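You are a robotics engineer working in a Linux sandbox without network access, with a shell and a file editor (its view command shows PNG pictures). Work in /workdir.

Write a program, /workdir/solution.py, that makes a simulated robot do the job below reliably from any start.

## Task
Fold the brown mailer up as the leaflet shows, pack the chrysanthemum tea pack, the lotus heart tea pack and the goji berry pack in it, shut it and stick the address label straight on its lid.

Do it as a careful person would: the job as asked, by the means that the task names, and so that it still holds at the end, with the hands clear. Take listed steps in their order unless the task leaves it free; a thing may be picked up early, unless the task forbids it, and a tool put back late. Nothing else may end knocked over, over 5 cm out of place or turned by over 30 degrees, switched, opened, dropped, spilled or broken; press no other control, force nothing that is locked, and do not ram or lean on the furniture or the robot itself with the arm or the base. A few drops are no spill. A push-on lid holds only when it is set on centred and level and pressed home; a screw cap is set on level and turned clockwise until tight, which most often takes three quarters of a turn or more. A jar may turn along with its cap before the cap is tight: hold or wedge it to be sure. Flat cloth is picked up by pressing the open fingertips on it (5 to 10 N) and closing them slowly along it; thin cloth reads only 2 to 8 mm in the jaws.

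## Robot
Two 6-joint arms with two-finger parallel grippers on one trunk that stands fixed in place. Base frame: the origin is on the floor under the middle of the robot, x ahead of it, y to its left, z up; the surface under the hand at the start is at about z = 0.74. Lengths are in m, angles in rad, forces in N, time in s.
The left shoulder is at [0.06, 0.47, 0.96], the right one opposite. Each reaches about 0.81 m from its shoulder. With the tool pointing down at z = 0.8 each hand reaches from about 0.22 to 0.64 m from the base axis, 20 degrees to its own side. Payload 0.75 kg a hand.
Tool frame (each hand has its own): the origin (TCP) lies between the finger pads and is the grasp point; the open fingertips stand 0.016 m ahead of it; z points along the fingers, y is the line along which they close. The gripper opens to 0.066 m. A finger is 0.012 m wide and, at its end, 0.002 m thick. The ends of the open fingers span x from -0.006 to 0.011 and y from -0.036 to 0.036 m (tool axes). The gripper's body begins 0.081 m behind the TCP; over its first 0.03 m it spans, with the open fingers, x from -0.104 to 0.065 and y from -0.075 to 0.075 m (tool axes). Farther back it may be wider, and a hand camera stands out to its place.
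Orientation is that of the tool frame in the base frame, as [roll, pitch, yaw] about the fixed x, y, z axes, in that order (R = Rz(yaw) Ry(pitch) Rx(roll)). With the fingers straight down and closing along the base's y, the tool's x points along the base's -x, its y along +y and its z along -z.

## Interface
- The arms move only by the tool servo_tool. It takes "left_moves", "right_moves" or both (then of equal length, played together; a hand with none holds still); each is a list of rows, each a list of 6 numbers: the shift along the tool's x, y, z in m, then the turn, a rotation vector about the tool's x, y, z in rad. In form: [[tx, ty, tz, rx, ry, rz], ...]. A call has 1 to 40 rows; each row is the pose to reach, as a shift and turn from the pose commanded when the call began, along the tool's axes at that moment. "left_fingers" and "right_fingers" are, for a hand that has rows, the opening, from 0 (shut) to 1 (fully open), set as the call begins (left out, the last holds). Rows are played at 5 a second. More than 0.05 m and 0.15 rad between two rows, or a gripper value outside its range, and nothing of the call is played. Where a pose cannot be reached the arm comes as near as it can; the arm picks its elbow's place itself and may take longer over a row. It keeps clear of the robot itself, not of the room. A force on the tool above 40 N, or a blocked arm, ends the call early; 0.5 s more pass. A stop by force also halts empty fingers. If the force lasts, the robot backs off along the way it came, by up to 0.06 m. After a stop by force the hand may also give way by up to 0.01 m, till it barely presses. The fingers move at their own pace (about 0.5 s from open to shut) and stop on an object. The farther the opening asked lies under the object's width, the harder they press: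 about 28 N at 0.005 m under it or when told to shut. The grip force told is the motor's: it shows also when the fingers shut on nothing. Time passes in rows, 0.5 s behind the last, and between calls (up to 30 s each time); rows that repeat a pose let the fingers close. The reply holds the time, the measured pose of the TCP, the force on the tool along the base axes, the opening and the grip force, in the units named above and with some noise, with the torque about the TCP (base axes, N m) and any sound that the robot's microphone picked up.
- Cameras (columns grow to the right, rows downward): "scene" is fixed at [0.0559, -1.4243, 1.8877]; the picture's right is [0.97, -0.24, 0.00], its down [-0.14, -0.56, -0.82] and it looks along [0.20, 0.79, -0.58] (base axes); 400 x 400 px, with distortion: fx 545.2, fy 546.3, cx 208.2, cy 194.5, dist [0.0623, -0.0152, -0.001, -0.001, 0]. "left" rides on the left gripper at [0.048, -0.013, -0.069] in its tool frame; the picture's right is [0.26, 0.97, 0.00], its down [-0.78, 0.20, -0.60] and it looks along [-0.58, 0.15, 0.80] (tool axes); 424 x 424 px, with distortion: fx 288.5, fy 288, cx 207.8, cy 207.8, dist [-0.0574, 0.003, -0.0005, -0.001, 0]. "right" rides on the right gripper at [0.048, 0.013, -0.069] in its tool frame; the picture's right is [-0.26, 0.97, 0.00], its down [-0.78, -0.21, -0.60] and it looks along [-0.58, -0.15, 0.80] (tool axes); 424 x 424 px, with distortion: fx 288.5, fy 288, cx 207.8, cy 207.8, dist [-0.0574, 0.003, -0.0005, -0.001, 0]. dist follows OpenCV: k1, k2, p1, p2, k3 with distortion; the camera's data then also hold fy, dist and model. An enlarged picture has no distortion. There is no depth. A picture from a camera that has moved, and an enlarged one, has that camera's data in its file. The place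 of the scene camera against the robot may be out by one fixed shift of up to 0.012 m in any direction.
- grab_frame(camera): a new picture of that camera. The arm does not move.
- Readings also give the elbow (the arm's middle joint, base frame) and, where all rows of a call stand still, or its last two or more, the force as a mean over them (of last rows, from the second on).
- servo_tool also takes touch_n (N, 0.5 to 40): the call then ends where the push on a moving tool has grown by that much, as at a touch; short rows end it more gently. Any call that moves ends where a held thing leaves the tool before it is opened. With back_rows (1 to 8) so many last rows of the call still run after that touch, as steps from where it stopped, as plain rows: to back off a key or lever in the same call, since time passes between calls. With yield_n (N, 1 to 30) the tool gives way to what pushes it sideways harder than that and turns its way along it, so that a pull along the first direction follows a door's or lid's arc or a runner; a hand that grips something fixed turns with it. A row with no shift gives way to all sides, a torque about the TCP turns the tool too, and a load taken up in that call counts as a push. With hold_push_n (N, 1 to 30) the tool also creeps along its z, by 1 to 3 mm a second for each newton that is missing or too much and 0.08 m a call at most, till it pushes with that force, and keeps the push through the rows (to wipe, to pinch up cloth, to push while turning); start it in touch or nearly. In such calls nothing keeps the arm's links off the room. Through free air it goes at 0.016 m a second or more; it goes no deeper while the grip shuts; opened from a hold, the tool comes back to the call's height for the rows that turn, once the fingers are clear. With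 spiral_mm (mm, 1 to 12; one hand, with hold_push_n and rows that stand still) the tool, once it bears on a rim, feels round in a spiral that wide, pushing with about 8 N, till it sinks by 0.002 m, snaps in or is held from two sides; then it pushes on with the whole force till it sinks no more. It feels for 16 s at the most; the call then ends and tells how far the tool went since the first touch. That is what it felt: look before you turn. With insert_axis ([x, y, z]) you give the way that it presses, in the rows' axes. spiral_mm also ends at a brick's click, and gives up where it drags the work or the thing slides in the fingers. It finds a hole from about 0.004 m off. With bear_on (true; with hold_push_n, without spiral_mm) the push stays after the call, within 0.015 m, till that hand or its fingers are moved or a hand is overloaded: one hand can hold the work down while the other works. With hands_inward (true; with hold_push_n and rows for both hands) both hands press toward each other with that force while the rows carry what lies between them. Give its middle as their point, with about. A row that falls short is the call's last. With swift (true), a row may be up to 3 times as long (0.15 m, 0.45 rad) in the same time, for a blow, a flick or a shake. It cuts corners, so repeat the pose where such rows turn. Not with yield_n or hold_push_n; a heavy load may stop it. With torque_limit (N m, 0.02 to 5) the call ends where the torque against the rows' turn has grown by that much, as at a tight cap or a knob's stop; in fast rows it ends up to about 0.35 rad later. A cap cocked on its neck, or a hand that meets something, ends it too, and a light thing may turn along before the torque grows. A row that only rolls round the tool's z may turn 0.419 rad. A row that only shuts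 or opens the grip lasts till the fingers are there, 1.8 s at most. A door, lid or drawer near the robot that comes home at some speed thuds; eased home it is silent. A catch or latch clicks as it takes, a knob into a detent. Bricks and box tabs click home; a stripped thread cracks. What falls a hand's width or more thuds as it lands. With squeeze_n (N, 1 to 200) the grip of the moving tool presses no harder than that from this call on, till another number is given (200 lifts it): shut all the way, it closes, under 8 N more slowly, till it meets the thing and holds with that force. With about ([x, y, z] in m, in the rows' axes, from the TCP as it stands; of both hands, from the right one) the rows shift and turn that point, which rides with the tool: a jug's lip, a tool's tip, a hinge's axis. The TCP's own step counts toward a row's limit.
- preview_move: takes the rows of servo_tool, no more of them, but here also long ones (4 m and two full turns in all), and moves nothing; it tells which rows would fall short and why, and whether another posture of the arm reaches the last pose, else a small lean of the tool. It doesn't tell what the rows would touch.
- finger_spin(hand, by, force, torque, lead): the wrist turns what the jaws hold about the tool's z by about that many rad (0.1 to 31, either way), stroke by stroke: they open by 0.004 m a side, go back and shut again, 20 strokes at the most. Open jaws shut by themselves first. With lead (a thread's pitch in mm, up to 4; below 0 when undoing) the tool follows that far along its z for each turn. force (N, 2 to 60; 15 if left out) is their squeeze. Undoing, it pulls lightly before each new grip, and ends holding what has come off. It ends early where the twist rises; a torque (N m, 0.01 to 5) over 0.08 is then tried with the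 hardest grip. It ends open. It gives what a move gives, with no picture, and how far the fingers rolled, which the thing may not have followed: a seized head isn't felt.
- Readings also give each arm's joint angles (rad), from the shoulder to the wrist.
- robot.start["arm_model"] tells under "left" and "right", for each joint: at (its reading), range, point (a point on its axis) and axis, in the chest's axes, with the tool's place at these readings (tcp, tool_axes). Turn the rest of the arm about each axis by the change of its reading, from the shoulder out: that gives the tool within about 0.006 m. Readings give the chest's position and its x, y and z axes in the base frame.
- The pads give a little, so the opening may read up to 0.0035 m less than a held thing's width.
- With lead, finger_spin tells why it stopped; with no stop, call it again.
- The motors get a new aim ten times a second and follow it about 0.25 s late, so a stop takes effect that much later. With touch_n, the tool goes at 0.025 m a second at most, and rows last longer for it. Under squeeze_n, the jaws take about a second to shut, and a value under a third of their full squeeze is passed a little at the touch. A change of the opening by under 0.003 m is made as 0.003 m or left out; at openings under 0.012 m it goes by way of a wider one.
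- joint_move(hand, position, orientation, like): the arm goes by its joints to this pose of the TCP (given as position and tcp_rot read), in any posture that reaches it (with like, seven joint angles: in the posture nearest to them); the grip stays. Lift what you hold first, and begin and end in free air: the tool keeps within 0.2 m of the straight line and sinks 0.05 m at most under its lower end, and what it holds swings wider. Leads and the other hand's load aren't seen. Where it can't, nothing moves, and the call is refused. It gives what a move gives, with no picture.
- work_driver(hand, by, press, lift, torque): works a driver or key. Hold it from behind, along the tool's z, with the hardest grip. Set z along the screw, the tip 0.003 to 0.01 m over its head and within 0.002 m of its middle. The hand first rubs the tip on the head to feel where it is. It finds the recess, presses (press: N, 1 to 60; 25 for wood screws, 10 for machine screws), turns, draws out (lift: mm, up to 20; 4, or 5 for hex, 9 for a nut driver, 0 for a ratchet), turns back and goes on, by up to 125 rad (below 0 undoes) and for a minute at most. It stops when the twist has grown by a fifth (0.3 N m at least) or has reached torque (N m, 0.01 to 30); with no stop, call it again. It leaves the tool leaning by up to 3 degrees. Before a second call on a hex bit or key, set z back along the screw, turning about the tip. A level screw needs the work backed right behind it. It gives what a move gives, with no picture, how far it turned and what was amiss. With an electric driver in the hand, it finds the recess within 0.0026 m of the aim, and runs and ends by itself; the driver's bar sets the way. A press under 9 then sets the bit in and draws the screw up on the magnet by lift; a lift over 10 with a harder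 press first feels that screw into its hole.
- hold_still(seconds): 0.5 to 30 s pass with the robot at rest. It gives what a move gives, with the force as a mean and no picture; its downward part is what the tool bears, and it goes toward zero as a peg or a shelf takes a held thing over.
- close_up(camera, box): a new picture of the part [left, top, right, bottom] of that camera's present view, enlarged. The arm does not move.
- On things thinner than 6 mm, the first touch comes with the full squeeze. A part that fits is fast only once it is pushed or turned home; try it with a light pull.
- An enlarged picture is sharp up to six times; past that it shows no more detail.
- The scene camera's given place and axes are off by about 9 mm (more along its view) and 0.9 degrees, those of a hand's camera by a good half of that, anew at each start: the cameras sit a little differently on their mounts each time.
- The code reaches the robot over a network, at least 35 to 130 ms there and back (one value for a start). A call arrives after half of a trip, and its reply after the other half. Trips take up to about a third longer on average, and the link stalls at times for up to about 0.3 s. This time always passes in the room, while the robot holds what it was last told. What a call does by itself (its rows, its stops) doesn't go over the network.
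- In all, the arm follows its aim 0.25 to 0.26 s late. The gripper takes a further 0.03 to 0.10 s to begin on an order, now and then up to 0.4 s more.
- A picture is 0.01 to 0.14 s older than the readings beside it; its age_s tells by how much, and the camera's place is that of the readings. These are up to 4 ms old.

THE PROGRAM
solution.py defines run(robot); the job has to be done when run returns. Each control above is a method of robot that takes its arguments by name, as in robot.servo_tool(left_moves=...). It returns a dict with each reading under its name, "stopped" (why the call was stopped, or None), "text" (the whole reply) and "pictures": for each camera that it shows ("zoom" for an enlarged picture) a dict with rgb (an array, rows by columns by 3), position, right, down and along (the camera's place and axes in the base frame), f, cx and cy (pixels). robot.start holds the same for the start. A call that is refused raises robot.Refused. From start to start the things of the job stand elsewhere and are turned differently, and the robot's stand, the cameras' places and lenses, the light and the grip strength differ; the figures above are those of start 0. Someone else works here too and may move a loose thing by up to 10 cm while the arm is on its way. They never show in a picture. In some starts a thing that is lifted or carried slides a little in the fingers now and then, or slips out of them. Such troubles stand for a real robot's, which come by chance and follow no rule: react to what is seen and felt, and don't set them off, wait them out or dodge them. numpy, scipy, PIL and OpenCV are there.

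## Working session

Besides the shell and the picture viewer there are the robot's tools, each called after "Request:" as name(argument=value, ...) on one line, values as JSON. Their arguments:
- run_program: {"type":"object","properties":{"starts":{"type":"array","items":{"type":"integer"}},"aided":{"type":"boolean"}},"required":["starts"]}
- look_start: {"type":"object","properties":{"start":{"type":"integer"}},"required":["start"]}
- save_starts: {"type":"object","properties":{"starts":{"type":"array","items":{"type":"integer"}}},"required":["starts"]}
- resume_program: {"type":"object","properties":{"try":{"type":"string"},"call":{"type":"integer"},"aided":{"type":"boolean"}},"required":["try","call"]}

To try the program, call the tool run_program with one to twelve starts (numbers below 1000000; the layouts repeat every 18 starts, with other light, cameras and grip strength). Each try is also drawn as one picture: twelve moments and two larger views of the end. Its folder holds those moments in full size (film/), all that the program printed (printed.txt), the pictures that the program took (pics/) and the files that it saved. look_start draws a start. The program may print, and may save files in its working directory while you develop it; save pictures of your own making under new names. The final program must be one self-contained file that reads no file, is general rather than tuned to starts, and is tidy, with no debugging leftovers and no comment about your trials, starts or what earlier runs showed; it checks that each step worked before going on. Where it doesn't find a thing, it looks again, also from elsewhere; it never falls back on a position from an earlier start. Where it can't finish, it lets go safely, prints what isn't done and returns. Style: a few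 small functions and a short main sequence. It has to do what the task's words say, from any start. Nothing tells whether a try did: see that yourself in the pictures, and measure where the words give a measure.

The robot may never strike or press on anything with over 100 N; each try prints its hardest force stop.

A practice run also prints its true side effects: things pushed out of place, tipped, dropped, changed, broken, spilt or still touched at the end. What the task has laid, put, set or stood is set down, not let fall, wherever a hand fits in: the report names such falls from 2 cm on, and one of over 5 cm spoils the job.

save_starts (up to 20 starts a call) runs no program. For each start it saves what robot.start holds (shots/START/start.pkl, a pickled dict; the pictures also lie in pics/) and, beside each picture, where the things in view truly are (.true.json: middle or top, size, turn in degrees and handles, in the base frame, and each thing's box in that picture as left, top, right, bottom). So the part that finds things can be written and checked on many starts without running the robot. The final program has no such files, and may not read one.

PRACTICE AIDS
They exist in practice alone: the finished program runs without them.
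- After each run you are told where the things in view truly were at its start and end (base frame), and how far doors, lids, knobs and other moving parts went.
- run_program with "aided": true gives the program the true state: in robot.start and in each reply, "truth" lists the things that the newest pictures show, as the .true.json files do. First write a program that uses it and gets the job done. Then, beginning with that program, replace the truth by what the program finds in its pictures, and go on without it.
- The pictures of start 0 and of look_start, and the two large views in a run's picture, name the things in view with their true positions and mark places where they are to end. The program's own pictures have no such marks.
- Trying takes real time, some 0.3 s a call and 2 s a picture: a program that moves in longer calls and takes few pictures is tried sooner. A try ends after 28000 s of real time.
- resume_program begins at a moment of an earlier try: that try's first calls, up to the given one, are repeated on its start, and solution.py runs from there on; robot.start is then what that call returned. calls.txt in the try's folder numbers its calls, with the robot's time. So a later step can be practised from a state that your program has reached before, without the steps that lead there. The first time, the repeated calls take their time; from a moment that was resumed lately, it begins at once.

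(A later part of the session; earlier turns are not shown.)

```bash
cd /workdir; cat dev/core.py dev/model.py
```

```text
import numpy as np, cv2
from scipy.spatial.transform import Rotation as Ro
SIDE={'left':1,'right':-1}
OTHER={'left':'right','right':'left'}
inv=np.linalg.inv; norm=np.linalg.norm; rad=np.radians; deg=np.degrees
def Rz(a): c,s=np.cos(a),np.sin(a); return np.array([[c,-s,0],[s,c,0],[0,0,1.]])
def Ry(a): c,s=np.cos(a),np.sin(a); return np.array([[c,0,s],[0,1,0],[-s,0,c]])
def Rx(a): c,s=np.cos(a),np.sin(a); return np.array([[1,0,0],[0,c,-s],[0,s,c]])
def T(R=np.eye(3),p=(0,0,0)):
    M=np.eye(4); M[:3,:3]=R; M[:3,3]=p; return M
def expT(x): return T(cv2.Rodrigues(np.array(x[3:],float))[0],x[:3])
def logT(M): return np.r_[M[:3,3],Ro.from_matrix(M[:3,:3]).as_rotvec()]
def app(M,P): return np.asarray(P)@M[:3,:3].T+M[:3,3]
def unit(v): v=np.array(v,float); return v/norm(v)
def tool(z,x):
    z=unit(z); x=np.array(x,float); x=unit(x-z*(x@z)); return np.column_stack([x,np.cross(z,x),z])
def elev(az,el): return np.array([np.cos(rad(az))*np.cos(rad(el)),np.sin(rad(az))*np.cos(rad(el)),-np.sin(rad(el))])
def interp(A,B,ds=0.02,da=0.12,n=None):
    rv=logT(inv(A)@B)[3:]; d=B[:3,3]-A[:3,3]
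    if n is None: n=max(1,int(np.ceil(max(norm(d)/ds,norm(rv)/da))))
    return [T(A[:3,:3]@cv2.Rodrigues(rv*k/n)[0],A[:3,3]+d*k/n) for k in range(1,n+1)]
LIM=np.array([[-3.054,3.054],[-1.815,1.2217],[0.035,3.1067],[-3.054,3.054],[-1.8326,2.199],[-3.054,3.054]])
def chain(hand,q):
    s=-SIDE[hand]; B=Rz(s*q[0]); sh=np.array([0.06,-s*0.47,0.96]); el=sh+B@Ry(q[1])@[0.0595,0,0.3]; F=B@Ry(q[1]+q[2]); w=el+F@[0,0,0.3]
    R=F@Rz(s*q[3])@Ry(q[4])@Rz(s*q[5])
    return T(R,w+0.1998*R[:,2]),sh,el,w
def fk(hand,q): return chain(hand,q)[0]
def ik(hand,M,near=None):
    s=-SIDE[hand]; R=M[:3,:3]; w=M[:3,3]-0.1998*R[:,2]-[0.06,-s*0.47,0.96]
    a=np.arctan2(w[1],w[0]); L=np.hypot(0.0595,0.3); b=np.arctan2(0.0595,0.3); c=(w@w-L*L-0.09)/(2*L*0.3)
    if abs(c)>1: return None
    e=np.arccos(c); q1=np.arctan2(np.hypot(w[0],w[1]),w[2])-np.arctan2(0.3*np.sin(e),L+0.3*np.cos(e))-b
    W=(Rz(a)@Ry(q1+e+b)).T@R
    Q=[np.array([s*a,q1,e+b,s*np.arctan2(g*W[1,2],g*W[0,2]),g*np.arccos(np.clip(W[2,2],-1,1)),s*np.arctan2(g*W[2,1],-g*W[2,0])]) for g in (1,-1)]
    if near is None: return Q[0]
    return min((near+(q-near+np.pi)%(2*np.pi)-np.pi for q in Q),key=lambda q:np.abs(q-near).sum())
def okq(q,m=0.05): return q is not None and (q>LIM[:,0]+m).all() and (q<LIM[:,1]-m).all()
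def gravity(h,q):
    M,sh,el,w=chain(h,q); d=Rz(-SIDE[h]*q[0])[:,0]
    return 9.81*((0.6*(el-sh)+0.75*((el+w)/2-sh)+0.9*(w+0.1*M[:3,2]-sh))@d)
def friction(h,q):
    g=gravity(h,q); return np.array([2.5,7+1.6*g,7,2.5,3.5,2.5])/1000,np.array([0,4.5+2.4*g,5.5,-2.3,0,0])/1000
class Unreachable(Exception): pass
class Stopped(Exception): pass
DOWN=tool([0,0,-1],[-1,0,0])
STIFF=np.array([160,260,400,70,110,20.]); TIP=np.array([0.003,0,0.0155]); NONE=np.zeros(3)
def jac(h,q):
    t=app(fk(h,q),TIP); return np.array([(app(fk(h,q+1e-6*d),TIP)-t)/1e-6 for d in np.eye(6)]).T
class Rig:
    def __init__(s,robot):
        s.robot=robot; s.last=robot.start; s.clicks=0
        s.off={h:np.zeros(6) for h in SIDE}; s.mount={}; s.bias={h:np.zeros(6) for h in SIDE}; s.way={h:np.zeros(6) for h in SIDE}
        s.cmd={h:T(DOWN,s.read(h)[:3,3]) for h in SIDE}; s.aim={h:s.readq(h) for h in SIDE}; s.push={h:NONE for h in SIDE}
    def call(s,name,**k):
        r=getattr(s.robot,name)(**k)
        if 'left_position' in r: s.last=r
        s.clicks+=str(r.get('heard')).count('click')
        return r
    def read(s,h): return T(Ro.from_euler('xyz',s.last[h+'_tcp_rot']).as_matrix(),s.last[h+'_position'])
    def readq(s,h):
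        q=np.delete(s.last[h+'_joint angles'],2); p=ik(h,s.read(h),q)
        return p if p is not None and np.abs(p-q).max()<0.02 else q
    def q(s,h): return s.readq(h)+s.off[h]
    def pose(s,h): return fk(h,s.q(h))
    def goal(s,h): return fk(h,s.aim[h]+s.off[h])
    def here(s,h): return [(s.aim[h]+s.off[h],s.push[h])]
    def playq(s,paths,**k):
        n=max(map(len,paths.values())); cmds={}; aims={}
        for h,p in paths.items():
            cmds[h]=[]; aims[h]=[]; a=s.aim[h]; way=s.way[h]; p0=s.push[h]
            for q,push in list(p)+[p[-1]]*(n-len(p)):
                J=jac(h,q); q=q-s.off[h]; way=np.clip(way+(q-a+J.T@(push-p0)/STIFF*0.15)/0.003,-1,1); a=q; p0=push; F,sag=friction(h,q)
                cmds[h].append(fk(h,q+J.T@push/STIFF+F*way-sag+s.bias[h])); aims[h].append((a,way,push))
        rows=[]; at=dict(s.cmd)
        for i in range(n):
            m=max(len(interp(at[h],cmds[h][i],0.048,0.145)) for h in paths); parts={h:interp(at[h],cmds[h][i],n=m) for h in paths}
            rows+=[(i,{h:parts[h][j] for h in paths}) for j in range(m)]; at=rows[-1][1]
        for i in range(0,len(rows),40):
            part=rows[i:i+40]
            r=s.call('servo_tool',**k,**{h+'_moves':[logT(inv(s.cmd[h])@c[h]).tolist() for _,c in part] for h in paths})
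            for h in paths: s.cmd[h]=part[-1][1][h]; s.aim[h],s.way[h],s.push[h]=aims[h][part[-1][0]]
            if 'out of reach' in r['text'] and not r['stopped']:
                s.say('SHORT',[l for l in r['text'].split('\n') if 'out of reach' in l]); [s.sync(h) for h in paths]
            if r['stopped']:
                s.say('STOP',r['stopped'])
                for h in paths: s.sync(h)
                if 'left the tool' not in r['stopped']: raise Stopped(r['stopped'])
                row=int(r['stopped'].split('row ')[1].split()[0]); j=part[min(row,len(part))-1][0]
                return s.playq({h:list(p[min(j,len(p)-1):]) for h,p in paths.items()},**k)
        return True
    def line(s,h,goals,ds=0.025,da=0.12):
        A=s.goal(h); q,F=s.here(h)[0]; out=[]
        for B in goals if isinstance(goals,list) else [goals]:
            B,G=B if isinstance(B,tuple) else (B,NONE); G=np.array(G,float); n=max(len(interp(A,B,ds,da)),int(np.ceil(norm(G-F)/6)))
            for i,M in enumerate(interp(A,B,n=n)):
                q=ik(h,M,q)
                if q is None or not okq(q-s.off[h],0.0): raise Unreachable(f'{h} {M[:3,3]} {q}')
                out.append((q,F+(G-F)*(i+1)/n))
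            A=B; F=G
        return out
    def swing(s,h,goals,ds=0.04,da=0.135):
        qa=s.aim[h]+s.off[h]; out=[]
        for G in goals if isinstance(goals,list) else [goals]:
            qb=ik(h,G) if G.ndim==2 else G
            if not okq(qb,0.0): raise Unreachable(f'{h} {G} {qb}')
            Q=np.linspace(qa,qb,41); P=[fk(h,q) for q in Q]; cost=np.cumsum([0]+[max(norm(d[:3])/ds,norm(d[3:])/da) for d in (logT(inv(a)@b) for a,b in zip(P,P[1:]))])
            n=max(1,int(np.ceil(cost[-1]))); out+=[(qa+(qb-qa)*t,NONE) for t in np.interp(np.arange(1,n+1)/n*cost[-1],cost,np.linspace(0,1,41))]; qa=qb
        return out
    def go(s,ds=0.025,da=0.12,**k): return s.playq({h:s.line(h,k.pop(h),ds,da) for h in SIDE if h in k},**k)
    def fly(s,**k):
        paths={h:s.swing(h,k.pop(h)) for h in SIDE if h in k}; s.playq(paths,**k)
        for h,p in paths.items(): s.learn(h,0.3*(np.abs(p[-1][0]-p[max(-3,-len(p))][0])>0.01))
    def learn(s,h,gain): s.bias[h]=np.clip(s.bias[h]+gain*np.clip(s.aim[h]-s.readq(h)-0.002*s.way[h],-0.01,0.01),-0.012,0.012)
    def grip(s,n=2,**k): return s.playq({h:s.here(h)*n for h in k},**{h+'_fingers':w for h,w in k.items()})
    def trim(s,h,n=2,tol=0.002):
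        for i in range(n):
            if norm(app(s.pose(h),TIP)-app(s.goal(h),TIP))<tol: break
            e=s.aim[h]-s.readq(h); s.learn(h,0.7*(s.way[h]*np.sign(e)>0.9)); s.way[h]=np.where(np.abs(e)>0.003,np.sign(e),s.way[h]); s.playq({h:s.here(h)})
    def ease(s,*hands):
        for h in hands: s.way[h]=np.zeros(6)
        s.playq({h:s.here(h) for h in hands})
    def sync(s,h):
        M=s.read(h); p=M[:3,3].round(4); r=Ro.from_matrix(M[:3,:3]).as_euler('xyz').round(3)
        s.call('joint_move',hand=h,position=p.tolist(),orientation=r.tolist()); s.cmd[h]=T(Ro.from_euler('xyz',r).as_matrix(),p); s.aim[h]=ik(h,s.cmd[h],s.readq(h))+friction(h,s.readq(h))[1]; s.way[h]=np.zeros(6); s.push[h]=NONE
    def pic(s,cam): return s.call('grab_frame',camera=cam)['pictures'][cam]
    def say(s,*a): pass
# ---- vision
def camT(c): return T(Ro.from_matrix(np.column_stack([c['right'],c['down'],c['along']])).as_matrix(),c['position'])
def proj(c,Pc):
    x=Pc[...,0]/Pc[...,2]; y=Pc[...,1]/Pc[...,2]
    if 'dist' in c:
        k1,k2,p1,p2,k3=c['dist']; r=np.minimum(x*x+y*y,2.); g=1+k1*r+k2*r*r+k3*r**3
        x,y=x*g+2*p1*x*y+p2*(r+2*x*x),y*g+p1*(r+2*y*y)+2*p2*x*y
    return np.stack([c['cx']+c['f']*x,c['cy']+c.get('fy',c['f'])*y],-1)
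HALF=[(-113,0),(-115,6.5),(-119,10),(-124,11),(-124,95),(-122,96),(-120.3,124.3),(-106,150),(-66.5,150),(-62.6,146),None,
 (-60.4,152),(-60.4,163.4),None,(-56.3,165),(-53.3,233.5),(-43,233.5),None,(-19.3,233.5),(19.3,233.5),None,(43,233.5),(53.3,233.5),(56.3,165),None,(60.4,163.4),(60.4,152),None,
 (62.6,146),(66.5,150),(106,150),(120.3,124.3),(121.7,102),None,(128.2,96.5),(131.7,105),(138,114),(148,124.3),(162,135),(174.6,142.8),(211.7,142.8),(232,87.6),None,(240,82.5),(275,82.5),(282.3,81),(290.4,75.8),(295,69),(297.3,60),(297.3,0),None,
 (18.5,89.2),(43.5,89.2),(43.5,94.2),(18.5,94.2),(18.5,89.2),None,(-43.5,89.2),(-18.5,89.2),(-18.5,94.2),(-43.5,94.2),(-43.5,89.2)]
def outline(step=4):
    P=[];N=[];K=[]
    for i,(a,b) in enumerate(zip(HALF,HALF[1:])):
        if a is None or b is None: continue
        a=np.array(a,float);b=np.array(b,float);L=np.linalg.norm(b-a);n=max(1,int(L/step)); d=(b-a)/L
        for t in (np.arange(n)+.5)/n:
            for s in (1,-1):
                p=a+t*(b-a); P.append([p[0]/1000,s*p[1]/1000,0.003]); N.append([-d[1],s*d[0],0]); K.append(i>=len(HALF)-11)
    return np.array(P),np.array(N),np.array(K)
OP,ON,OK=outline()
def samp(im,p): p=p.astype(np.float32); return cv2.remap(im,p[...,0],p[...,1],cv2.INTER_LINEAR,borderMode=cv2.BORDER_REPLICATE)
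def feat(c):
    f=c['rgb'].astype(np.float32); return f[...,0]*0.7+f[...,1]*0.3-f[...,2], f.max(2)
def fitcam(c,CB,sig=(0.01,)*3+(0.06,)*3,coarse=40,mask=None):
    F,V=feat(c); F=cv2.GaussianBlur(F,(0,0),0.7); H,W=F.shape; CB0=CB.copy(); sig=np.array(sig)
    def pts(CB):
        Pc=app(CB,OP); p=proj(c,Pc); t=proj(c,app(CB,OP+1e-4*np.cross(ON,[0,0,1])))-p; n=np.stack([-t[:,1],t[:,0]],1); n/=np.linalg.norm(n,axis=1)[:,None]+1e-12
        n*=np.sign(((proj(c,app(CB,OP+1e-4*ON))-p)*n).sum(1))[:,None]
        ok=(Pc[:,2]>0.03)&(np.abs(Pc[:,:2]/Pc[:,2:]).max(1)<1)&(p>3).all(1)&(p<W-4).all(1)
        return p,n,ok
    if coarse:
        G=cv2.GaussianBlur(F,(0,0),2.5); gx=cv2.Sobel(G,-1,1,0)/8; gy=cv2.Sobel(G,-1,0,1)/8; g=np.hypot(gx,gy); k=(cv2.erode(V,np.ones((9,9)))>25)/(g+2); gx*=k;gy*=k
        best=(-1,)
        d=np.stack(np.meshgrid(np.arange(-coarse,coarse+1,2),np.arange(-coarse,coarse+1,2)),-1).reshape(-1,2)
        for rz in np.arange(-0.09,0.091,0.03):
            M=T(Rz(rz))@CB; p,n,ok=pts(M); ok&=~OK
            if ok.sum()<10: continue
            q=p[ok][None]+d[:,None]; s=-(samp(gx,q)*n[ok,0]+samp(gy,q)*n[ok,1]).sum(1); i=s.argmax()
            if s[i]>best[0]: best=(s[i],T(Ry(d[i,0]/c['f']*0.85)@Rx(-d[i,1]/c['f']*0.85))@M)
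        if best[0]>0: CB=best[1]
    for rng in [12,10,8,6,4,3,3,2.5,2.5]:
        p,n,ok=pts(CB)
        if rng>4: ok&=~OK
        if ok.sum()<10: return None
        s=np.arange(-rng-1,rng+1.01,0.5); q=p[ok,None]+n[ok,None]*s[None,:,None]; f=samp(F,q); g=f[:,:-4]-f[:,4:]; s=s[2:-2]
        i=np.clip((g*np.exp(-0.3*(s/rng)**2)).argmax(1),1,len(s)-2); r=np.arange(len(i)); a,b_,d=g[r,i-1],g[r,i],g[r,i+1]
        off=s[i]+0.25*np.clip((a-d)/(a-2*b_+d-1e-6),-2,2); e=p[ok]+n[ok]*off[:,None]
        w=np.clip((b_-5)/10,0,1)*(samp(V,(e+n[ok]*7)[None])[0]>35)
        for it in range(2):
            p0=proj(c,app(CB,OP[ok])); res=((e-p0)*n[ok]).sum(1)
            J=np.stack([((proj(c,app(expT(1e-5*np.eye(6)[k])@CB,OP[ok]))-p0)*n[ok]).sum(1)/1e-5 for k in range(6)],1)
            ww=w/(1+(res/(rng/5))**2)**2/1.0**2; x0=logT(CB@inv(CB0)); A=J.T@(J*ww[:,None])+np.diag(1/sig**2)
            CB=expT(np.linalg.solve(A,J.T@(ww*res)-x0/sig**2))@CB
    good=(w>0.5)&(np.abs(res)<1)
    return dict(CB=CB,n=int(good.sum()),of=int((w>0.5).sum()),rms=np.sqrt(np.mean(res[good]**2)),info=A,P=OP[ok][good],e=e[good],nn=n[ok][good])

def finger_edges(w):
    out=[]; t=np.linspace(0.12,0.9,10)[:,None]
    for s in (1,-1):
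        A=np.array([0.008,s*(w/2+0.002),0.0155]); Ai=np.array([0.008,s*w/2,0.0155]); Bi=np.array([-0.0018,s*w/2,0.0155]); mid=np.array([0.003,s*(w/2+0.003),0])
        out+=[(a+t*(b-a),mid) for a,b in [(A,A+0.035*np.array([0.198,s*0.442,-1])),(Ai,Bi),(Bi,Bi+0.04*np.array([-0.364,s*0.101,-1]))]]
    return out
def fit_fingers(pics,X,w):
    """camera mount from the outline of the open fingers; returns mount and information"""
    c=pics[0]; V=cv2.GaussianBlur(np.mean([p['rgb'].mean(2) for p in pics],0).astype(np.float32),(0,0),0.7); E=finger_edges(w); P=np.vstack([e for e,m in E]); x=np.zeros(6)
    prior=np.diag(1/np.array([.005]*3+[.012]*3)**2); at=lambda x,P:proj(c,app(inv(X@expT(x)),P))
    for rng in [45,30,20,12,6,4,3]:
        p=at(x,P); N=[]
        for e,m in E:
            a=at(x,e); d=a[-1]-a[0]; n=unit([-d[1],d[0]]); N+=[n*np.sign(n@(a[0]-at(x,m)))]*len(e)
        N=np.array(N); s=np.arange(-rng,rng+.1,.25); f=samp(V,p[:,None]+N[:,None]*s[None,:,None]); g=(f[:,8:]-f[:,:-8])*(f[:,:-8]<90)
        off=s[4:-4][g.argmax(1)]; w=(g.max(1)>15)&(p>3).all(1)&(p<V.shape[0]-4).all(1)
        J=np.stack([((at(x+1e-5*d,P)-p)*N).sum(1)/1e-5 for d in np.eye(6)],1); dx=np.zeros(6)
        for it in range(5):
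            ww=w/(1+((off-J@dx)/(rng/5))**2)/(1+rng/5)**2; A=J.T@(J*ww[:,None]); dx=np.linalg.solve(A+prior,J.T@(ww*off)-prior@x)
        x=x+dx
    return X@expT(x),A
def nominal_mount(h):
    s=SIDE[h]; return T(Ro.from_matrix([[0.256*s,-0.7758,-0.5767],[0.9667,0.2055*s,0.1525*s],[0,-0.5966,0.8026]]).as_matrix(),[0.0478,-0.0127*s,-0.0696])
def planar(x): return T(Rz(x[2]),[x[0],x[1],0])
def solve_calibration(views,fingers,B0):
    sig=np.r_[.05,.05,.2,np.tile([.015,.005,.008,.025,.04,.02,.005,.005,.005,.012,.012,.012],2)]; x=np.zeros(27); at={'left':3,'right':15}
    def errors(x):
        out=[]
        for h,q,f in views:
            o=at[h]; out.append(logT(inv(fk(h,q+x[o:o+6])@nominal_mount(h)@expT(x[o+6:o+12]))@B0@planar(x)@inv(f['CB'])))
        return out+[logT(inv(fingers[h][0])@nominal_mount(h)@expT(x[at[h]+6:at[h]+12])) for h in SIDE]
    W=[inv(inv(f['info'])*0.3+np.diag([2e-7]*3+[2e-6]*3)) for h,q,f in views]+[fingers[h][1] for h in SIDE]
    for it in range(7):
        e=np.array(errors(x))
        if it<3: J=np.stack([(np.array(errors(x+1e-5*d))-e)/1e-5 for d in np.eye(27)],2)
        A=np.diag(1/sig**2); g=-x/sig**2; chi=[a@w@a for a,w in zip(e,W)]
        for a,j,w,c in zip(e,J,W,chi): w=w/(1+c/15*(it>1)); A+=j.T@w@j; g-=j.T@w@a
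        x+=np.linalg.solve(A,g)
    return B0@planar(x),{h:x[at[h]:at[h]+6] for h in SIDE},{h:nominal_mount(h)@expT(x[at[h]+6:at[h]+12]) for h in SIDE},np.array(chi)
LOOKS=[((0.30,-0.14,1.02),150,68,180),((0.34,-0.17,0.91),140,45,180),((0.38,-0.17,0.91),160,45,270),((0.29,-0.29,0.89),90,48,240),((0.35,-0.13,0.93),80,80,210),((0.33,-0.15,0.92),350,52,330)]
def mirror(M,h): 
    if h=='right': return M
    S=np.diag([1.,-1,1,1]); return S@M@S
def calibrate(g,B0):
    views=[]; pics={h:[] for h in SIDE}
    for p,az,el,a in LOOKS:
        M=T(tool(elev(az,el),elev(a,0)),p); g.fly(left=mirror(M,'left'),right=M,left_fingers=1,right_fingers=1); g.call('hold_still',seconds=0.5)
        for h in SIDE:
            c=g.pic(h); pics[h].append(c); f=fitcam(c,inv(camT(c))@B0)
            g.say('view',h,f and (f['n'],f['of']))
            if f and f['n']>60 and f['n']>0.85*f['of']: views.append((h,g.readq(h),f))
    fingers={h:fit_fingers(pics[h],nominal_mount(h),g.last[h+'_width']) for h in SIDE}
    B,g.off,g.mount,chi=solve_calibration(views,fingers,B0); g.say('calib',chi.round(0),g.off,logT(inv(B0)@B))
    return B
# ---- mailer model (mm in the flat blank; u toward the lid, v to the left)
def both(half): return half+[(u,-v) for u,v in half[::-1]]
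PANELS={'base':(None,None,None,both([(-59,98.2),(59,98.2)])),
 'front':('base',(-59,0),(-1,0),both([(-113,0.1),(-115,6.5),(-119,10),(-124,11),(-124,95),(-59,95)])),
 'back':('base',(59,0),(1,0),both([(59,95),(124,95)])),
 'lid':('back',(124,0),(1,0),both([(124,87),(238.7,87)])),
 'tuck':('lid',(238.7,0),(1,0),both([(238.7,82.5),(275,82.5),(282.3,81),(290.4,75.8),(295,69),(297.3,60)]))}
for s_,n_ in ((1,'L'),(-1,'R')):
    ear=[(62.6,95),(62.6,146),(66.5,150),(106,150),(120.3,124.3),(122,95)]
    for name,parent,v,shape in [('fear','front',95,[(-u,v) for u,v in ear[::-1]]),('bear','back',95,ear),
        ('wing','lid',87,[(126.5,87),(128.2,96.5),(131.7,105),(138,114),(148,124.3),(162,135),(174.6,142.8),(211.7,142.8),(232,87)]),
        ('outer','base',98.2,[(-60.4,98.2),(-60.4,163.4),(60.4,163.4),(60.4,98.2)]),('top','outer'+n_,163.4,[(-56.4,163.4),(-56.1,170.2),(56.1,170.2),(56.4,163.4)]),
        ('inner','top'+n_,170.2,[(-56.1,170.2),(-53.3,233.5),(53.3,233.5),(56.1,170.2)])]:
        PANELS[name+n_]=(parent,(0,s_*v),(0,s_),[(a,s_*b) for a,b in shape[::s_]])
HINGES=list(PANELS)[1:]
def frames(angles):
    F={'base':np.eye(4)}
    for name in HINGES:
        parent,at,out,_=PANELS[name]; R=cv2.Rodrigues(np.array([out[1],-out[0],0.])*rad(angles.get(name,0)))[0]; c=np.array([*at,1.5])/1000
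        F[name]=F[parent]@T(R,c-R@c)
    return F
def spot(angles,panel,u,v,z=0): return app(frames(angles)[panel],np.array([u,v,z])/1000)*1000
```

```bash
cd /workdir; cat dev/dev.py dev/steps.py dev/e.py
```

```text
# ---- development harness
import pickle, os, traceback
np.set_printoptions(precision=3,suppress=True,linewidth=220)
class Dev(Rig):
    KEEP=None
    def __init__(s,robot):
        s.f=open('log.txt','w'); s.log=[('start',{},robot.start)]; s.truth=robot.start.get('truth'); s.n0=0; s.marks={}
        super().__init__(robot); s.scene=robot.start['pictures'].get('scene'); s.fix=np.eye(4)
    def say(s,*a): print(*a,file=s.f,flush=True)
    def call(s,name,**k):
        r=super().call(name,**k)
        if 'truth' in r: s.truth=r['truth']
        if r.get('heard'): s.say('HEARD',r['heard'])
        s.log.append((name,k,dict(r,state=s.last,pose={h:s.pose(h) for h in SIDE},goal={h:s.goal(h) for h in SIDE},cmd=dict(s.cmd))))
        return r
    def fly(s,**k):
        paths={h:s.swing(h,k[h]) for h in SIDE if h in k}
        if hasattr(s,'ang'):
            import sys; sys.path.insert(0,'/workdir/dev'); import plan; C=plan.cloud(s.B,s.ang); worst={}
            for i in range(max(map(len,paths.values()))):
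                M={h:fk(h,paths[h][min(i,len(paths[h])-1)][0]) if h in paths else s.goal(h) for h in SIDE}; W={h:max(k.get(h+'_fingers',0)*0.066,s.last[h+'_width']) for h in SIDE}
                for h in paths:
                    for d,n in plan.gaps(s.B,s.ang,h,M[h],W[h],(M[OTHER[h]],W[OTHER[h]]),C,0):
                        if d<6 and n not in('sing','roll','reach'): worst[h[0]+'.'+n]=min(worst.get(h[0]+'.'+n,99),round(d))
            if worst: s.say('FLY?',s.n(),worst)
        return super().fly(**k)
    def n(s): return s.n0+len(s.log)-1
    def mark(s,name):
        s.call('hold_still',seconds=0.5); s.say('MARK',name,s.n(),'t',s.last['clock'])
        d={k:v for k,v in s.__dict__.items() if k not in('robot','f','log')}; d['n0']=s.n(); pickle.dump(d,open(f'mark_{name}.pkl','wb'))
    def resume(s,run,name):
        last=s.last; s.__dict__.update(pickle.load(open(f'/workdir/runs/{run}/mark_{name}.pkl','rb'))); s.last=last
    def thing(s,n):
        for t in s.truth or []:
            if t['name']==n: return t
    def tbox(s):
        m=s.thing('brown mailer'); return s.fix@T(Rz(rad(m['yaw']+90)),[m['centre'][0],m['centre'][1],0.74])
    def zoom(s,P,half,cam='scene'):
        c=s.scene; p=app(inv(camT(c)),P); u,v=proj(c,p); h=min(half*c['f']/p[2],199); u=np.clip(u,h,399-h); v=np.clip(v,h,399-h)
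        return s.call('close_up',camera=cam,box=[u-h,v-h,u+h,v+h])['pictures']['zoom']
    def st(s,tag,*hands,tip=(0.003,0,0.0155)):
        m=s.thing('brown mailer'); ab=lambda n:''.join(w[0] for w in n.split()[2:]).upper(); o=f'{tag} #{s.n()}'
        B=s.tbox() if m else s.B
        for h in hands: o+=f' {h[0]}{(app(inv(B)@s.pose(h),tip)*1000).round().astype(int)} F{np.round(s.last[h+"_ft_force"]).astype(int)}'
        if m: o+=f" box{(logT(inv(s.B)@B)[[0,1]]*1000).round().astype(int)}{deg(logT(inv(s.B)@B)[5]):.0f} "+(f"TILT{m['tilt']} " if m['tilt'] else '')+""+s.angles()
        s.say(' '.join(o.split()))
    def now(s):
        A={NAMES[t['name'][13:]]:t['now'] for t in s.truth or [] if 'now' in t}; C={NAMES[t['name'][13:]]:t['centre'] for t in s.truth or [] if 'now' in t}
        B=inv(s.fix)@(s.tbox() if s.thing('brown mailer') else s.B); free=[k for k in ('back','lid','front','outerL','outerR') if k not in A and any(PANELS[c][0]==k for c in A)]
        if 'lid' in free and 'back' not in A and 'back' not in free: free.append('back')
        if free:
            mid=lambda k:(np.min(PANELS[k][3],0)+np.max(PANELS[k][3],0))/2; old=getattr(s,'ang',{})
            def res(x): F=frames({**old,**A,**dict(zip(free,x))}); return np.concatenate([app(B@F[k],np.r_[mid(k),1.5]/1000)-C[k] for k in A])*1000
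            from scipy.optimize import least_squares
            A.update(zip(free,least_squares(res,[old.get(k,0)+1. for k in free]).x.round(0)))
        return A
    def see(s,*need):
        s.ang=dict(getattr(s,'ang',{})); mid=lambda k:app(s.B,spot(s.ang,k,*np.mean(PANELS[k][3],0))/1000); got=set()
        tries=[(k,d) for d in (0.07,0.15) for k in need+('base',)]+[(None,c) for c in ('scene','right','left')]
        for k,how in tries:
            if k in got: continue
            s.pic(how) if k is None else s.zoom(mid(k),how)
            s.ang.update(s.now()); got|=set(s.now())
            if s.thing('brown mailer'): s.B=s.tbox(); got.add('base')
            if got>=set(need+('base',)): break
        else: s.say('unseen',set(need+('base',))-got)
        return s.B
    def watch(s,*ks):
        s.zoom(app(s.B,np.mean([spot(s.ang,k,*np.mean(PANELS[k][3],0)) for k in ks],0)/1000),0.05)
    def angles(s): return ' '.join(f'{k}={v:.0f}' for k,v in sorted(s.now().items()) if abs(v)>1.5)
    def begin(s):
        [s.sync(h) for h in SIDE]; B0=s.tbox(); s.B=calibrate(s,B0); s.fix=s.B@inv(B0); s.mark('cal')
def run(robot):
    g=Dev(robot)
    try: main(g)
    except Exception: g.say(traceback.format_exc())
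    finally: pickle.dump(g.log,open('log.pkl','wb'))
def at(B,p,z,x,tip=(0.003,0,0.0155)):
    R=tool(z,x); return B@T(R,np.array(p)/1000-R@tip)
def variant(): return int(os.getcwd().split('start')[-1])//18
NAMES={'front wall':'front','back wall':'back','lid':'lid','tuck flap':'tuck'}
for a_,b_ in (('left','L'),('right','R')): NAMES.update({f'{a_} {k}':v+b_ for k,v in {'front ear':'fear','back ear':'bear','outer wall':'outer','wall top':'top','inner wall':'inner','lid wing':'wing'}.items()})
def peek(g,h,P,half):
    c=g.pic(h); p=app(inv(g.pose(h)@g.mount[h]),P); u,v=proj(c,p); r=min(half*c['f']/p[2],199); u=np.clip(u,r,423-r); v=np.clip(v,r,423-r)
    return g.call('close_up',camera=h,box=[u-r,v-r,u+r,v+r])['pictures']['zoom']
# ---- steps
UP=np.array([0,0,1.]); U=np.array([1.,0,0]); V=np.array([0,1.,0]); TAG={'left':'L','right':'R'}
def place(x,y,yaw=0): return T(Rz(rad(yaw)),[x,y,0.74])
def shifted(M,d): return T(p=d)@M
def rise(g,*hands,dz=0.06): g.go(**{h:[shifted(g.goal(h),0.008*UP),shifted(g.goal(h),dz*UP)] for h in hands})
def holder(B,h,u,v,z,lean=0.6,back=0.0,x=None): return at(B,[u,SIDE[h]*v,z],[back,-SIDE[h]*lean,-1],-U if x is None else x)
def slide(g,goal,v=150):
    B=g.B; H=lambda B,h,z:tipat(B,h,[0,v,z],0,0.25,180)
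    g.fly(**{h:H(B,h,110) for h in SIDE},left_fingers=0,right_fingers=0)
    g.go(**{h:H(B,h,15) for h in SIDE}); g.go(ds=0.006,**{h:[H(B,h,3),(H(B,h,3),-5*UP)] for h in SIDE}); bear(g,SIDE,13); g.st('slide',*SIDE)
    slip={h:miss(g,h)*[1,1,0] for h in SIDE}; way=interp(B,goal,0.005,0.03)
    g.go(**{h:[(H(M,h,3),g.push[h]+3*unit(H(goal,h,3)[:3,3]-H(B,h,3)[:3,3])) for M in way] for h in SIDE})
    for _ in range(3): g.go(**{h:(g.goal(h),g.push[h]+700*(miss(g,h)*[1,1,0]-slip[h])) for h in SIDE}); g.st('slide',*SIDE)
    g.go(**{h:[H(goal,h,12),H(goal,h,110)] for h in SIDE})
    g.see(); g.say('slid',(logT(inv(goal)@g.B)[[0,1,5]]*1000).round())
def miss(g,h): return app(g.goal(h),TIP)-app(g.pose(h),TIP)
def bear(g,hands,force):
    for _ in range(6):
        short={h:force-g.last[h+'_ft_force'][2] for h in hands}; g.say('bear',short)
        if max(map(abs,short.values()))<3: break
        g.go(**{h:(g.goal(h),g.push[h]-np.clip(0.7*d,-8,10)*UP) for h,d in short.items()})
def crease(g,h,n,limit=27,steps=8):
    for _ in range(steps):
        more=min(np.clip(800*miss(g,h)@n,-4,4),limit+np.array(g.last[h+'_ft_force'])@n)
        g.go(**{h:(g.goal(h),g.push[h]+more*n)}); g.st('sink',h)
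def hold(g,h,u,v,force=15,**k):
    H=lambda z:holder(g.B,h,u,v,z,**k)
    g.go(**{h:[H(80),H(15)],h+'_fingers':0}); g.go(ds=0.006,**{h:[H(5),(H(5),-6*UP)]}); bear(g,[h],force+5)
def pad(B,n,z,side,w):
    R=tool(z,np.cross(n,z)*np.sign(np.cross(n,z)@side)); tip=np.array([0.008 if R[2,0]<0 else -0.002,np.sign(R[:,1]@n)*w/2,0.0155])
    return lambda p:at(B,p,z,R[:,0],tip),tip
def prise(g,h,hinge,c,n,t,out,side,w,force,top=72,ds=0.008):
    c=np.array(c,float); arc=lambda a:spot({hinge:a},hinge,*c)
    for stroke in range(4):
        B=g.see(hinge); a0=g.ang.get(hinge,0); g.st(f'prise {hinge} {a0}')
        if a0>25: return True
        P,tip=pad(B,n,-UP-out*n-side*t,t,w); e=arc(a0); depth=min(e[2],12); sink=-depth*(UP+(out+0.1)*n+side*t)
        g.go(**{h:[P(e+8*n+40*UP),P(e+sink+7*n+8*UP)],h+'_fingers':w/0.066}); g.trim(h)
        way=[P(e+sink+6*n),(P(e+sink+6*n),-2*UP),(P(e+sink),-2*UP),(P(e+sink),B[:3,:3]@(-force*n)-2*UP)]; g.go(ds=0.003,**{h:way}); g.st('load',h,tip=tip)
        g.go(ds=ds,**{h:[(P(arc(a)+sink),(B@frames({hinge:a})[hinge])[:3,:3]@(-force*np.interp(a,[30,60,80],[1,0.5,0.2])*n+2*UP)) for a in np.linspace(a0,top,int(top/8))[1:]]}); g.st('top',h,tip=tip)
        g.go(**{h:[P(arc(min(top,70))+sink),P(arc(min(top,70))+20*UP),P(arc(min(top,70))*[0,0,1]+c+20*UP+8*n)]})
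def lift_lid(g,h):
    s=SIDE[h]; hold(g,OTHER[h],-45,15,x=-s*V); n=np.array([.94,s*.345,0]); t=np.array([-.345,s*.94,0]); c=[226.5,s*102.5,0]
    g.fly(**{h:pad(g.B,n,-UP-0.25*n-0.35*t,t,0.05)[0](c+80*UP)})
    prise(g,h,'back',c,n,t,0.25,0.35,0.05,7.5,top=98,ds=0.015); g.go(**{h:shifted(g.goal(h),[-0.05,s*0.12,0])})
def lift_front(g,h):
    s=SIDE[h]; c=[-124,s*25,0]
    g.fly(**{h:pad(g.B,-U,-UP+0.1*U-0.03*s*V,s*V,0.066)[0](c+80*UP+60*s*V)}); press(g,OTHER[h],30,20,0,0.55,-90,27)
    prise(g,h,'front',c,-U,s*V,0.1,0.03,0.066,11,ds=0.006); g.go(**{h:shifted(g.goal(h),[0,s*0.03,0.03])})
def drag(g,h,d,force=8):
    M=g.goal(h); f=3*unit(d); F=g.push[h]
    g.go(ds=0.005,**{h:[(M,-force*UP),(shifted(M,d),-force*UP+f),(shifted(M,d),-force*UP+f),(shifted(M,d),F)]})
def dwell(g,t=5): g.call('hold_still',seconds=t)
def fold_front(g,h,top=143):
    s=SIDE[h]; B=g.see('front'); a0=g.ang['front']; tip=[0.008,0,0.0155]; R=B[:3,:3]
    edge=lambda a,d:tipat(B,h,spot({'front':a},'front',-124,40)+d*np.array([-0.22,-0.45,-1]),0,0.45,0,tip)
    face=lambda a,r:tipat(B,h,spot({'front':a},'front',-59-r,35),-0.25,0.35,0,tip); N=lambda a,f:R@frames({'front':a})['front'][:3,2]*f
    g.fly(**{h:shifted(edge(a0,-40),[-0.012,0,0]),h+'_fingers':0}); g.go(**{h:shifted(edge(a0,20),[-0.006,0,0])}); g.st('ready',h,tip=tip)
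    g.go(ds=0.008,**{h:[(edge(a,np.interp(a,[a0,100],[20,10])),N(a,4)) for a in np.linspace(a0,100,6)]+[(face(a,55),N(a,f)) for a,f in ((120,5),(135,6),(top,8))]}); g.st('over',h,tip=tip)
    crease(g,h,N(top,1)); g.watch('front'); g.st('held',h,tip=tip)
    g.go(**{h:[face(130,55),face(110,60),face(90,70),face(90,110)]}); g.see('front'); g.st('free')
def tipat(B,h,p,lu,lv,az,tip=(0.003,0,0.0155)):
    s=SIDE[h]; return at(B,np.array(p)*[1,s,1],[-lu,-s*lv,-1],elev(s*az,0),tip)
def park(g,*hands):
    g.fly(**{h:tipat(g.B,h,[-100,170,200],-0.2,0.25,135) for h in hands},**{h+'_fingers':1 for h in hands})
def look(g,*need):
    g.call('hold_still',seconds=0.5); [g.pic(h) for h in SIDE]; return g.see(*need)
def press(g,h,u,v,lu,lv,az,force,w=0,z=3):
    H=lambda z:tipat(g.B,h,[u,v,z],lu,lv,az)
    g.fly(**{h:shifted(H(z),(110-z)/1000*np.array([-0.1,SIDE[h]*lv*(z>20),1])),h+'_fingers':w}); g.go(**{h:H(z+12)}); g.go(ds=0.006,**{h:[H(z+2),(H(z+2),-6*UP)]}); bear(g,[h],force); g.st('held',h)
def fold_back(g,h,top=150):
    s=SIDE[h]; o=OTHER[h]; press(g,o,0,190,0,0.45,-90,27,1); B=g.see('back','lid'); a0=g.ang['back']; lid=g.ang['lid']; R=B[:3,:3]
    edge=lambda a,d,out=4:tipat(B,h,spot({'back':a,'lid':lid},'lid',226.5+out,102.5)+d*np.array([0,-0.55,-1]),0,0.55,-90)
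    N=lambda a,f:R@frames({'back':a})['back'][:3,2]*f
    g.fly(**{h:edge(a0,-30,14),h+'_fingers':0}); g.go(**{h:[edge(a0,0,18),edge(a0,25,22),edge(a0,25,10)]}); g.st('ready',h)
    K=[(60,150,108,-14,.3,.55),(80,150,105,-8,.7,.55),(95,150,98,-2,.85,.55),(110,130,80,-1,.85,.5),(125,100,55,-1,.7,.4),(136,70,30,-1,.5,.3),(top,57,20,-1,.3,.3)]
    key=lambda a,r,v,z,lu,lv:tipat(B,h,spot({'back':a},'back',59+r,v,z),lu,lv,-90)
    g.go(ds=0.012,**{h:[(key(*k),N(k[0],(300+200*(k[0]>140))/k[1])) for k in K]})
    crease(g,h,N(top,1)); g.watch('back'); g.st('held',h)
    g.go(**{h:[key(*k) for k in [(140,55,20,-1,.3,.3),(125,55,50,-1,.7,.4),(100,60,80,-3,.85,.55),(80,90,150,-20,.7,.7),(80,150,220,-20,.5,.7)]]}); g.see('back','lid'); g.st('free'); g.zoom(app(B,[0,0,0.08]),0.2)
def leave(g,*hands): rise(g,*hands,dz=0.1); park(g,*hands)
def back_ear(g,h,top=155):
    e='bear'+TAG[h]; B=g.see('back',e); a=g.ang['back']; f0=min(0,g.ang.get(e,0))-25
    key=lambda phi,rho,r,lu=0.1,az=0:tipat(B,h,spot({'back':a,'bearL':phi},'bearL',59+r,95+rho,-4),lu,1.1,az); out=B[:3,:3]@[0,SIDE[h]*0.04,0.06]
    g.fly(**{h:shifted(key(f0,46,32),out+0.06*UP),h+'_fingers':0}); g.go(**{h:[shifted(key(f0,46,32),out),key(f0,52,50)]}); g.trim(h); g.go(**{h:key(f0,46,34)}); g.watch(e); g.st('ready',h)
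    g.go(ds=0.01,**{h:[key(*k) for k in [(0,44,34),(30,42,32),(60,42,32,0),(90,42,34,-.1,10),(120,42,36,-.2,15),(top,42,38,-.35,20)]]})
    crease(g,h,(B@frames({'back':a,e:top})[e])[:3,2],steps=6); g.watch(e); g.st('held',h)
    g.go(**{h:[key(120,42,40,-.3,15),key(90,42,44,-.3,15),key(60,48,60,-.3,15),shifted(key(60,48,60,-.3,15),out+[-0.03,0,0.03])]}); g.see(e,'back'); g.st('free')
def right_back(g,h):
    B=g.B; a=g.ang['back']; key=lambda a,v:tipat(B,h,spot({'back':a},'back',59+135,v,-5),0.3,1.1,0)
    g.go(**{h:[key(95,200),key(a-12,200),key(a-12,128)]}); g.st('ready',h); g.go(ds=0.015,**{h:[key(b,128) for b in np.linspace(a,90,4)]}); g.st('pushed',h); dwell(g,2)
    g.go(**{h:[key(70,135),key(70,200)]}); g.see('back'); g.st('free')
def front_ear(g,h):
    e='fear'+TAG[h]; B=g.see('front',e); a=g.ang['front']; f0=min(0,g.ang.get(e,0))-15; s=SIDE[h]
    key=lambda phi,rho,r,z,y,lu=-0.12:tipat(B,h,spot({'front':a,'fearL':phi},'fearL',-59-r,95+rho,z),lu,0.22,-90,(0.003,s*y/1000,0.0155))
    g.fly(**{h:key(f0,44,130,-2,22),h+'_fingers':44/66}); g.go(**{h:[key(f0,44,24,-2,22)]}); g.watch(e); g.st('ready',h)
    for k in [(0,44,24,-2),(30,42,22,-3),(60,40,24,-5),(100,40,28,-5)]: g.go(ds=0.01,**{h:key(*k,22)}); g.st(f'{k[0]}',h)
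    dwell(g,2); g.go(**{h:[key(70,44,40,-5,22),key(50,48,90,-5,22)]}); g.st('half')
    g.go(**{h:[key(22,44,90,-3,-33,0),key(22,44,38,-3,-33,0)],h+'_fingers':1}); g.st('ready',h)
    for k in [(60,42,38,-5),(90,40,38,-5),(130,40,38,-4)]: g.go(ds=0.01,**{h:key(*k,-33,0)}); g.st(f'{k[0]}',h)
    wall=lambda r,w:tipat(B,h,spot({'front':a},'front',-59-r,62,0),0,0.22,-90,(0.003,s*w/2000,0.0155))
    g.go(**{h:[wall(38,22)]*3,h+'_fingers':22/66}); dwell(g,4); g.watch(e); g.st('held',h)
    g.go(**{h:[wall(38,44),wall(110,44)],h+'_fingers':1}); g.see(e,'front'); g.st('free')
def pitched(B,a): c=np.array([0.0605,0,0]); return B@T(Ry(rad(a)),c-Ry(rad(a))@c)
def on_flap(a,psi,r,z): return spot({'outerL':a,'topL':psi/2,'innerL':psi/2},'innerL',-5,170.2+r,z)
def lift_side(g,h,tilt=30):
    s=SIDE[h]; o,t,i=[k+TAG[h] for k in ('outer','top','inner')]; B=g.see(); k=OTHER[h]; held=g.goal(k); F=g.push[k]
    key=lambda p,lv=0.45:tipat(B,h,p,0,lv,180,(0.003,s*0.025,0.0155)); rock=lambda a:pitched(B,a)@inv(B)@held
    g.fly(**{h:key([-20,243,130]),h+'_fingers':50/66}); g.go(**{k:[rock(a) for a in np.linspace(0,tilt,5)]}); g.st('tilted',k)
    g.go(**{h:[key(p) for p in ([-20,243,60],[-20,240,38],[-20,215,28])]}); g.watch(o,t,i); g.st('under',h)
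    g.go(**{k:[rock(a) for a in np.linspace(tilt,0,5)]+[(held,F)],h:[key([-20,v,z]) for v,z in np.linspace([215,28],[204,42],6)]}); g.watch(o,t,i); g.st('lowered',h,k)
    g.go(ds=0.015,**{h:[key(on_flap(a,15,40,-3)) for a in np.linspace(30,90,6)]}); dwell(g,3); g.watch(o,t,i); g.st('up',h,k)
    g.go(**{h:[key(on_flap(70,10,42,-3)),key(on_flap(50,10,45,-3)),key([-5,200,150])]}); g.see(o,t,i); g.st('free')
def roll_side(g,h):
    s=SIDE[h]; o,t,i=[k+TAG[h] for k in ('outer','top','inner')]; B=g.see(o,t,i); a0=g.ang[o]; p0=g.ang[t]+g.ang[i]; on=on_flap
    key=lambda p,w=66,lv=0.0:tipat(B,h,p,-0.17,lv,0,(0.003,s*(w/2+1)/1000,0.0155))
    e=on(a0,p0,63,0); g.fly(**{h:key(e+[0,18,50],20,0.15),h+'_fingers':20/66}); g.go(**{h:key(e+[0,18,-24],20,0.15)}); g.st('ready',h)
    g.go(ds=0.012,**{h:[key(on(a,p0,63,0)+[0,6,-22],20,0.15) for a in np.linspace(a0,80,4)]})
    p=on(90,p0,63,0)+[0,6,-22]; g.go(**{h:key(p,66,0.15)}); g.go(**{h:[key(p,66,0.15)]*2,h+'_fingers':1}); g.watch(o,t,i); g.st('up',h)
    for psi,r,z in ((30,43,-8),(60,43,-5),(90,43,-1)): g.go(ds=0.012,**{h:key(on(90,psi,r,z),lv=0.1)}); g.watch(o,t,i); g.st(f'psi{psi}',h)
    for psi,r in ((115,48),(135,54),(155,58)):
        p=on(90,psi,r,-1); w=104-p[1]; g.go(ds=0.012,**{h:[key(p,w)]*2,h+'_fingers':w/66}); g.watch(o,t,i); g.st(f'psi{psi} w{g.last[h+"_width"]}',h)
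    g.clicks=0
    for z in (18,24,30):
        pinch=lambda z:tipat(B,h,[-5,95,z],-0.17,0,0)
        g.go(squeeze_n=15,**{h:[pinch(z)]*7,h+'_fingers':0}); g.watch(o,t,i); g.st(f'shut w{g.last[h+"_width"]} {g.last[h+"_gripper_force"]}',h)
        for f in (6,12,18):
            if g.clicks<2: g.go(ds=0.004,**{h:[(pinch(z-f/2),-f*UP)]*2}); g.watch(o,t,i); g.st(f'down{f}',h)
        if g.clicks>1: break
        g.go(squeeze_n=3,**{h:[pinch(z-9)]*4+[pinch(z+6)]})
    g.go(squeeze_n=200,**{h:[pinch(z-9)]*2+[pinch(90)],h+'_fingers':0.4}); g.see(o,t,i); g.st('free')
    top=lambda z:tipat(g.B,h,[0,93,z],-0.17,0,0)
    g.go(**{h:[top(90)]*2+[top(78)],h+'_fingers':0}); g.go(ds=0.004,**{h:[top(68),(top(68),-10*UP)]}); g.st('top',h); g.go(**{h:[top(72),top(130)]}); g.see(o,t,i); g.st('free')
def wall(g,h,z,lu=-0.08): return tipat(g.B,h,[-59,28,z],lu,0.15,-90)
def clamp(g,h,force=15):
    g.see(); g.fly(**{h:wall(g,h,110,-0.2),h+'_fingers':0.3}); g.go(**{h:[wall(g,h,70,-0.2),wall(g,h,30)]}); g.st('in',h); g.go(squeeze_n=200,**{h:[wall(g,h,30)]*4,h+'_fingers':0}); bear(g,[h],force); g.st('clamp',h)
def unclamp(g,h):
    g.go(**{h:[wall(g,h,30)]*3+[wall(g,h,70,-0.25),wall(g,h,110,-0.25)],h+'_fingers':0.3})
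def seat(g,h):
    top=lambda z:tipat(g.B,h,[0,91,z],-0.17,0,0)
    g.fly(**{h:top(130),h+'_fingers':0}); g.go(**{h:top(78)}); g.go(ds=0.004,**{h:[top(69),(top(69),-5*UP)]}); bear(g,[h],21); g.st('top',h); g.go(**{h:[top(72),top(130)]})
def margin(h,M):
    q=ik(h,M)
    return -1 if q is None else min((q-LIM[:,0]).min(),(LIM[:,1]-q).min(),q[4])
def over(P,z,v=0,u=0): return at(P,[u-11,v,z],[0.22,0,-1],U)
def pack(g,h,P,v,name):
    via=over(g.B,105,230,-55); P=max((P,P@T(Rz(np.pi))),key=lambda P:min(margin(h,over(P,z)) for z in (12,90)))
    g.fly(**{h:[via,over(P,100)],h+'_fingers':1})
    for _ in range(2):
        g.pic(h); t=g.thing(name); P=g.fix@place(*t['centre'][:2],t['yaw']); P=max((P,P@T(Rz(np.pi))),key=lambda P:min(margin(h,over(P,z)) for z in (12,90))); g.fly(**{h:over(P,80)})
    g.go(**{h:over(P,40)}); g.trim(h,n=2); g.go(**{h:over(P,15)}); g.st('at',h)
    g.go(squeeze_n=9,**{h:[over(P,15)]*6,h+'_fingers':0}); g.say('grip',g.last[h+'_width'],g.last[h+'_gripper_force']); g.go(**{h:over(P,115)})
    G=lambda z,u=4:over(g.B,z,v,u)
    g.fly(**{h:via}); g.go(**{h:G(100,-55)}); g.pic(h); g.go(**{h:[G(85,0),G(35)]}); g.trim(h,n=2); g.go(ds=0.008,**{h:G(10)}); g.st('down',h)
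    g.go(squeeze_n=200,**{h:[G(10)]*3+[G(70),G(115,-10)],h+'_fingers':51/66}); g.pic(h)
def spread(g,h):
    G=lambda z,u=15:over(g.B,z,0,u)
    g.go(**{h:[G(80,-5),G(35)],h+'_fingers':0}); g.trim(h,n=2); g.go(**{h:G(9)}); g.st('gap',h)
    for w in (30,48): g.grip(1,**{h:w/66})
    g.go(**{h:[G(70),G(115,-10)]}); g.pic(h)
def lidat(g,**k): return {'back':g.ang['back'],'lid':g.ang['lid'],**k}
def fold_tuck(g,h,top=100):
    s=SIDE[h]; B=g.see('back','lid')
    def key(a,v=62):
        F=frames(lidat(g,tuck=a))['tuck']; return B@F@at(np.eye(4),[238.7+46,s*v,1.5],[-0.3,-s,0],U)
    g.fly(**{h:key(0,130),h+'_fingers':0.55}); g.go(**{h:key(0)}); g.go(squeeze_n=200,**{h:[key(0)]*3,h+'_fingers':0}); g.st('grip',h)
    for a in np.linspace(0,top,5)[1:]: g.go(**{h:[key(a-top/8),key(a)]}); g.watch('tuck','lid'); g.st(f'{a} w{g.last[h+"_width"]}',h)
    dwell(g,3); g.go(**{h:[key(a) for a in (85,70)]}); g.go(**{h:[key(70)]*2+[key(70,160)],h+'_fingers':0.55}); g.see('tuck','lid'); g.st('free')
def fold_wing(g,h):
    s=SIDE[h]; e='wing'+TAG[h]; B=g.see('back','lid'); L=B@frames(lidat(g))['lid']
    def key(a,d,z,w=66):
        p=spot({'wingL':a},'wingL',124+55,87+d,z)*[1,s,1]; return at(L,p,[-0.3,-s,0],-U,(0.003,-s*(w/2+1)/1000,0.0155))
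    g.fly(**{h:key(-10,90,-20),h+'_fingers':1}); g.go(**{h:key(-10,32,-12)}); g.st('ready',h)
    for k in [(0,32,-4),(30,36,0),(60,42,2),(90,42,2),(120,42,0)]: g.go(ds=0.01,**{h:key(*k)}); g.watch(e,'lid'); g.st(f'{k[0]}',h)
    for a,w in ((135,42),(157,22)): g.go(ds=0.01,**{h:[key(a,42,-2,w)]*3,h+'_fingers':w/66}); g.watch(e,'lid'); g.st(f'{a} w{g.last[h+"_width"]}',h)
    dwell(g,4); g.go(**{h:[key(130,46,-2,60)]*2+[key(100,50,-4),key(60,70,-10),key(30,110,-10)],h+'_fingers':1}); g.see(e,'lid'); g.st('free')
def shut(g,h):
    o=OTHER[h]; B=g.see('lid'); R=B[:3,:3]
    lid=lambda a,z=0:tipat(B,h,spot({'back':90,'lid':a},'lid',124+95,10,z),np.interp(a,[0,60],[0.5,0.1]),0.55,-90)
    g.fly(**{h:[tipat(B,h,[60,180,220],0.2,0.55,-90),shifted(lid(0,-30),[0,SIDE[h]*0.1,0.02])],h+'_fingers':0}); g.go(**{h:lid(0,-20)})
    g.go(ds=0.012,**{h:[lid(a,-1) for a in (0,15,30,45,57)]}); dwell(g,3); g.watch('lid','tuck'); g.st('lid',h,o)
    jaws=lambda u,z:tipat(B,h,[u+33,0,z],0,0.3,-90)
    g.go(**{h:[lid(40,-5),lid(25,-15),jaws(-20,190)]}); g.go(**{h:jaws(-54,185),h+'_fingers':1}); g.watch('lid','tuck'); g.st('above',h)
    for u,z in ((-56,150),(-61,120),(-55,102),(-42,95),(-44,85),(-49,78),(-70,78),(-95,74),(-97,67)): g.go(ds=0.008,**{h:jaws(u,z)}); g.watch('lid','tuck'); g.st(f'{u} {z}',h,o)
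    bear(g,[h],15); dwell(g); g.watch('lid','tuck'); g.st('home',h); rise(g,h); g.watch('lid','tuck'); g.st('free'); dwell(g,3); rise(g,o); g.zoom(app(B,[0,0,0.05]),0.13); g.st('free')
def main(g):
    g.resume('060_start3','shut'); del g.ang
    g.call('close_up',camera='left',box=[160,262,260,362]); g.call('close_up',camera='left',box=[240,262,340,362])
    L=g.fix@place(.382,-.39,-79+90); g.zoom(app(L,[0,0,.075]),0.07)
    for p,z,x in (([-40,0,150],[0.2,0,-1],[0,-1,0]),([-30,70,110],[0.3,-1,-0.5],[0,0,1]),([-30,60,60],[0.3,-1,-0.15],[0,0,1])):
        try: g.fly(right=[at(L,[-30,90,200],[0.2,-0.3,-1],[0,-1,0]),at(L,p,z,x)]); g.call('hold_still',seconds=0.5); g.pic('right'); peek(g,'right',app(L,[-.01,0,.075]),0.05); g.say([t for t in g.truth if 'label' in t['name']])
        except Unreachable as e: g.say(e)
```

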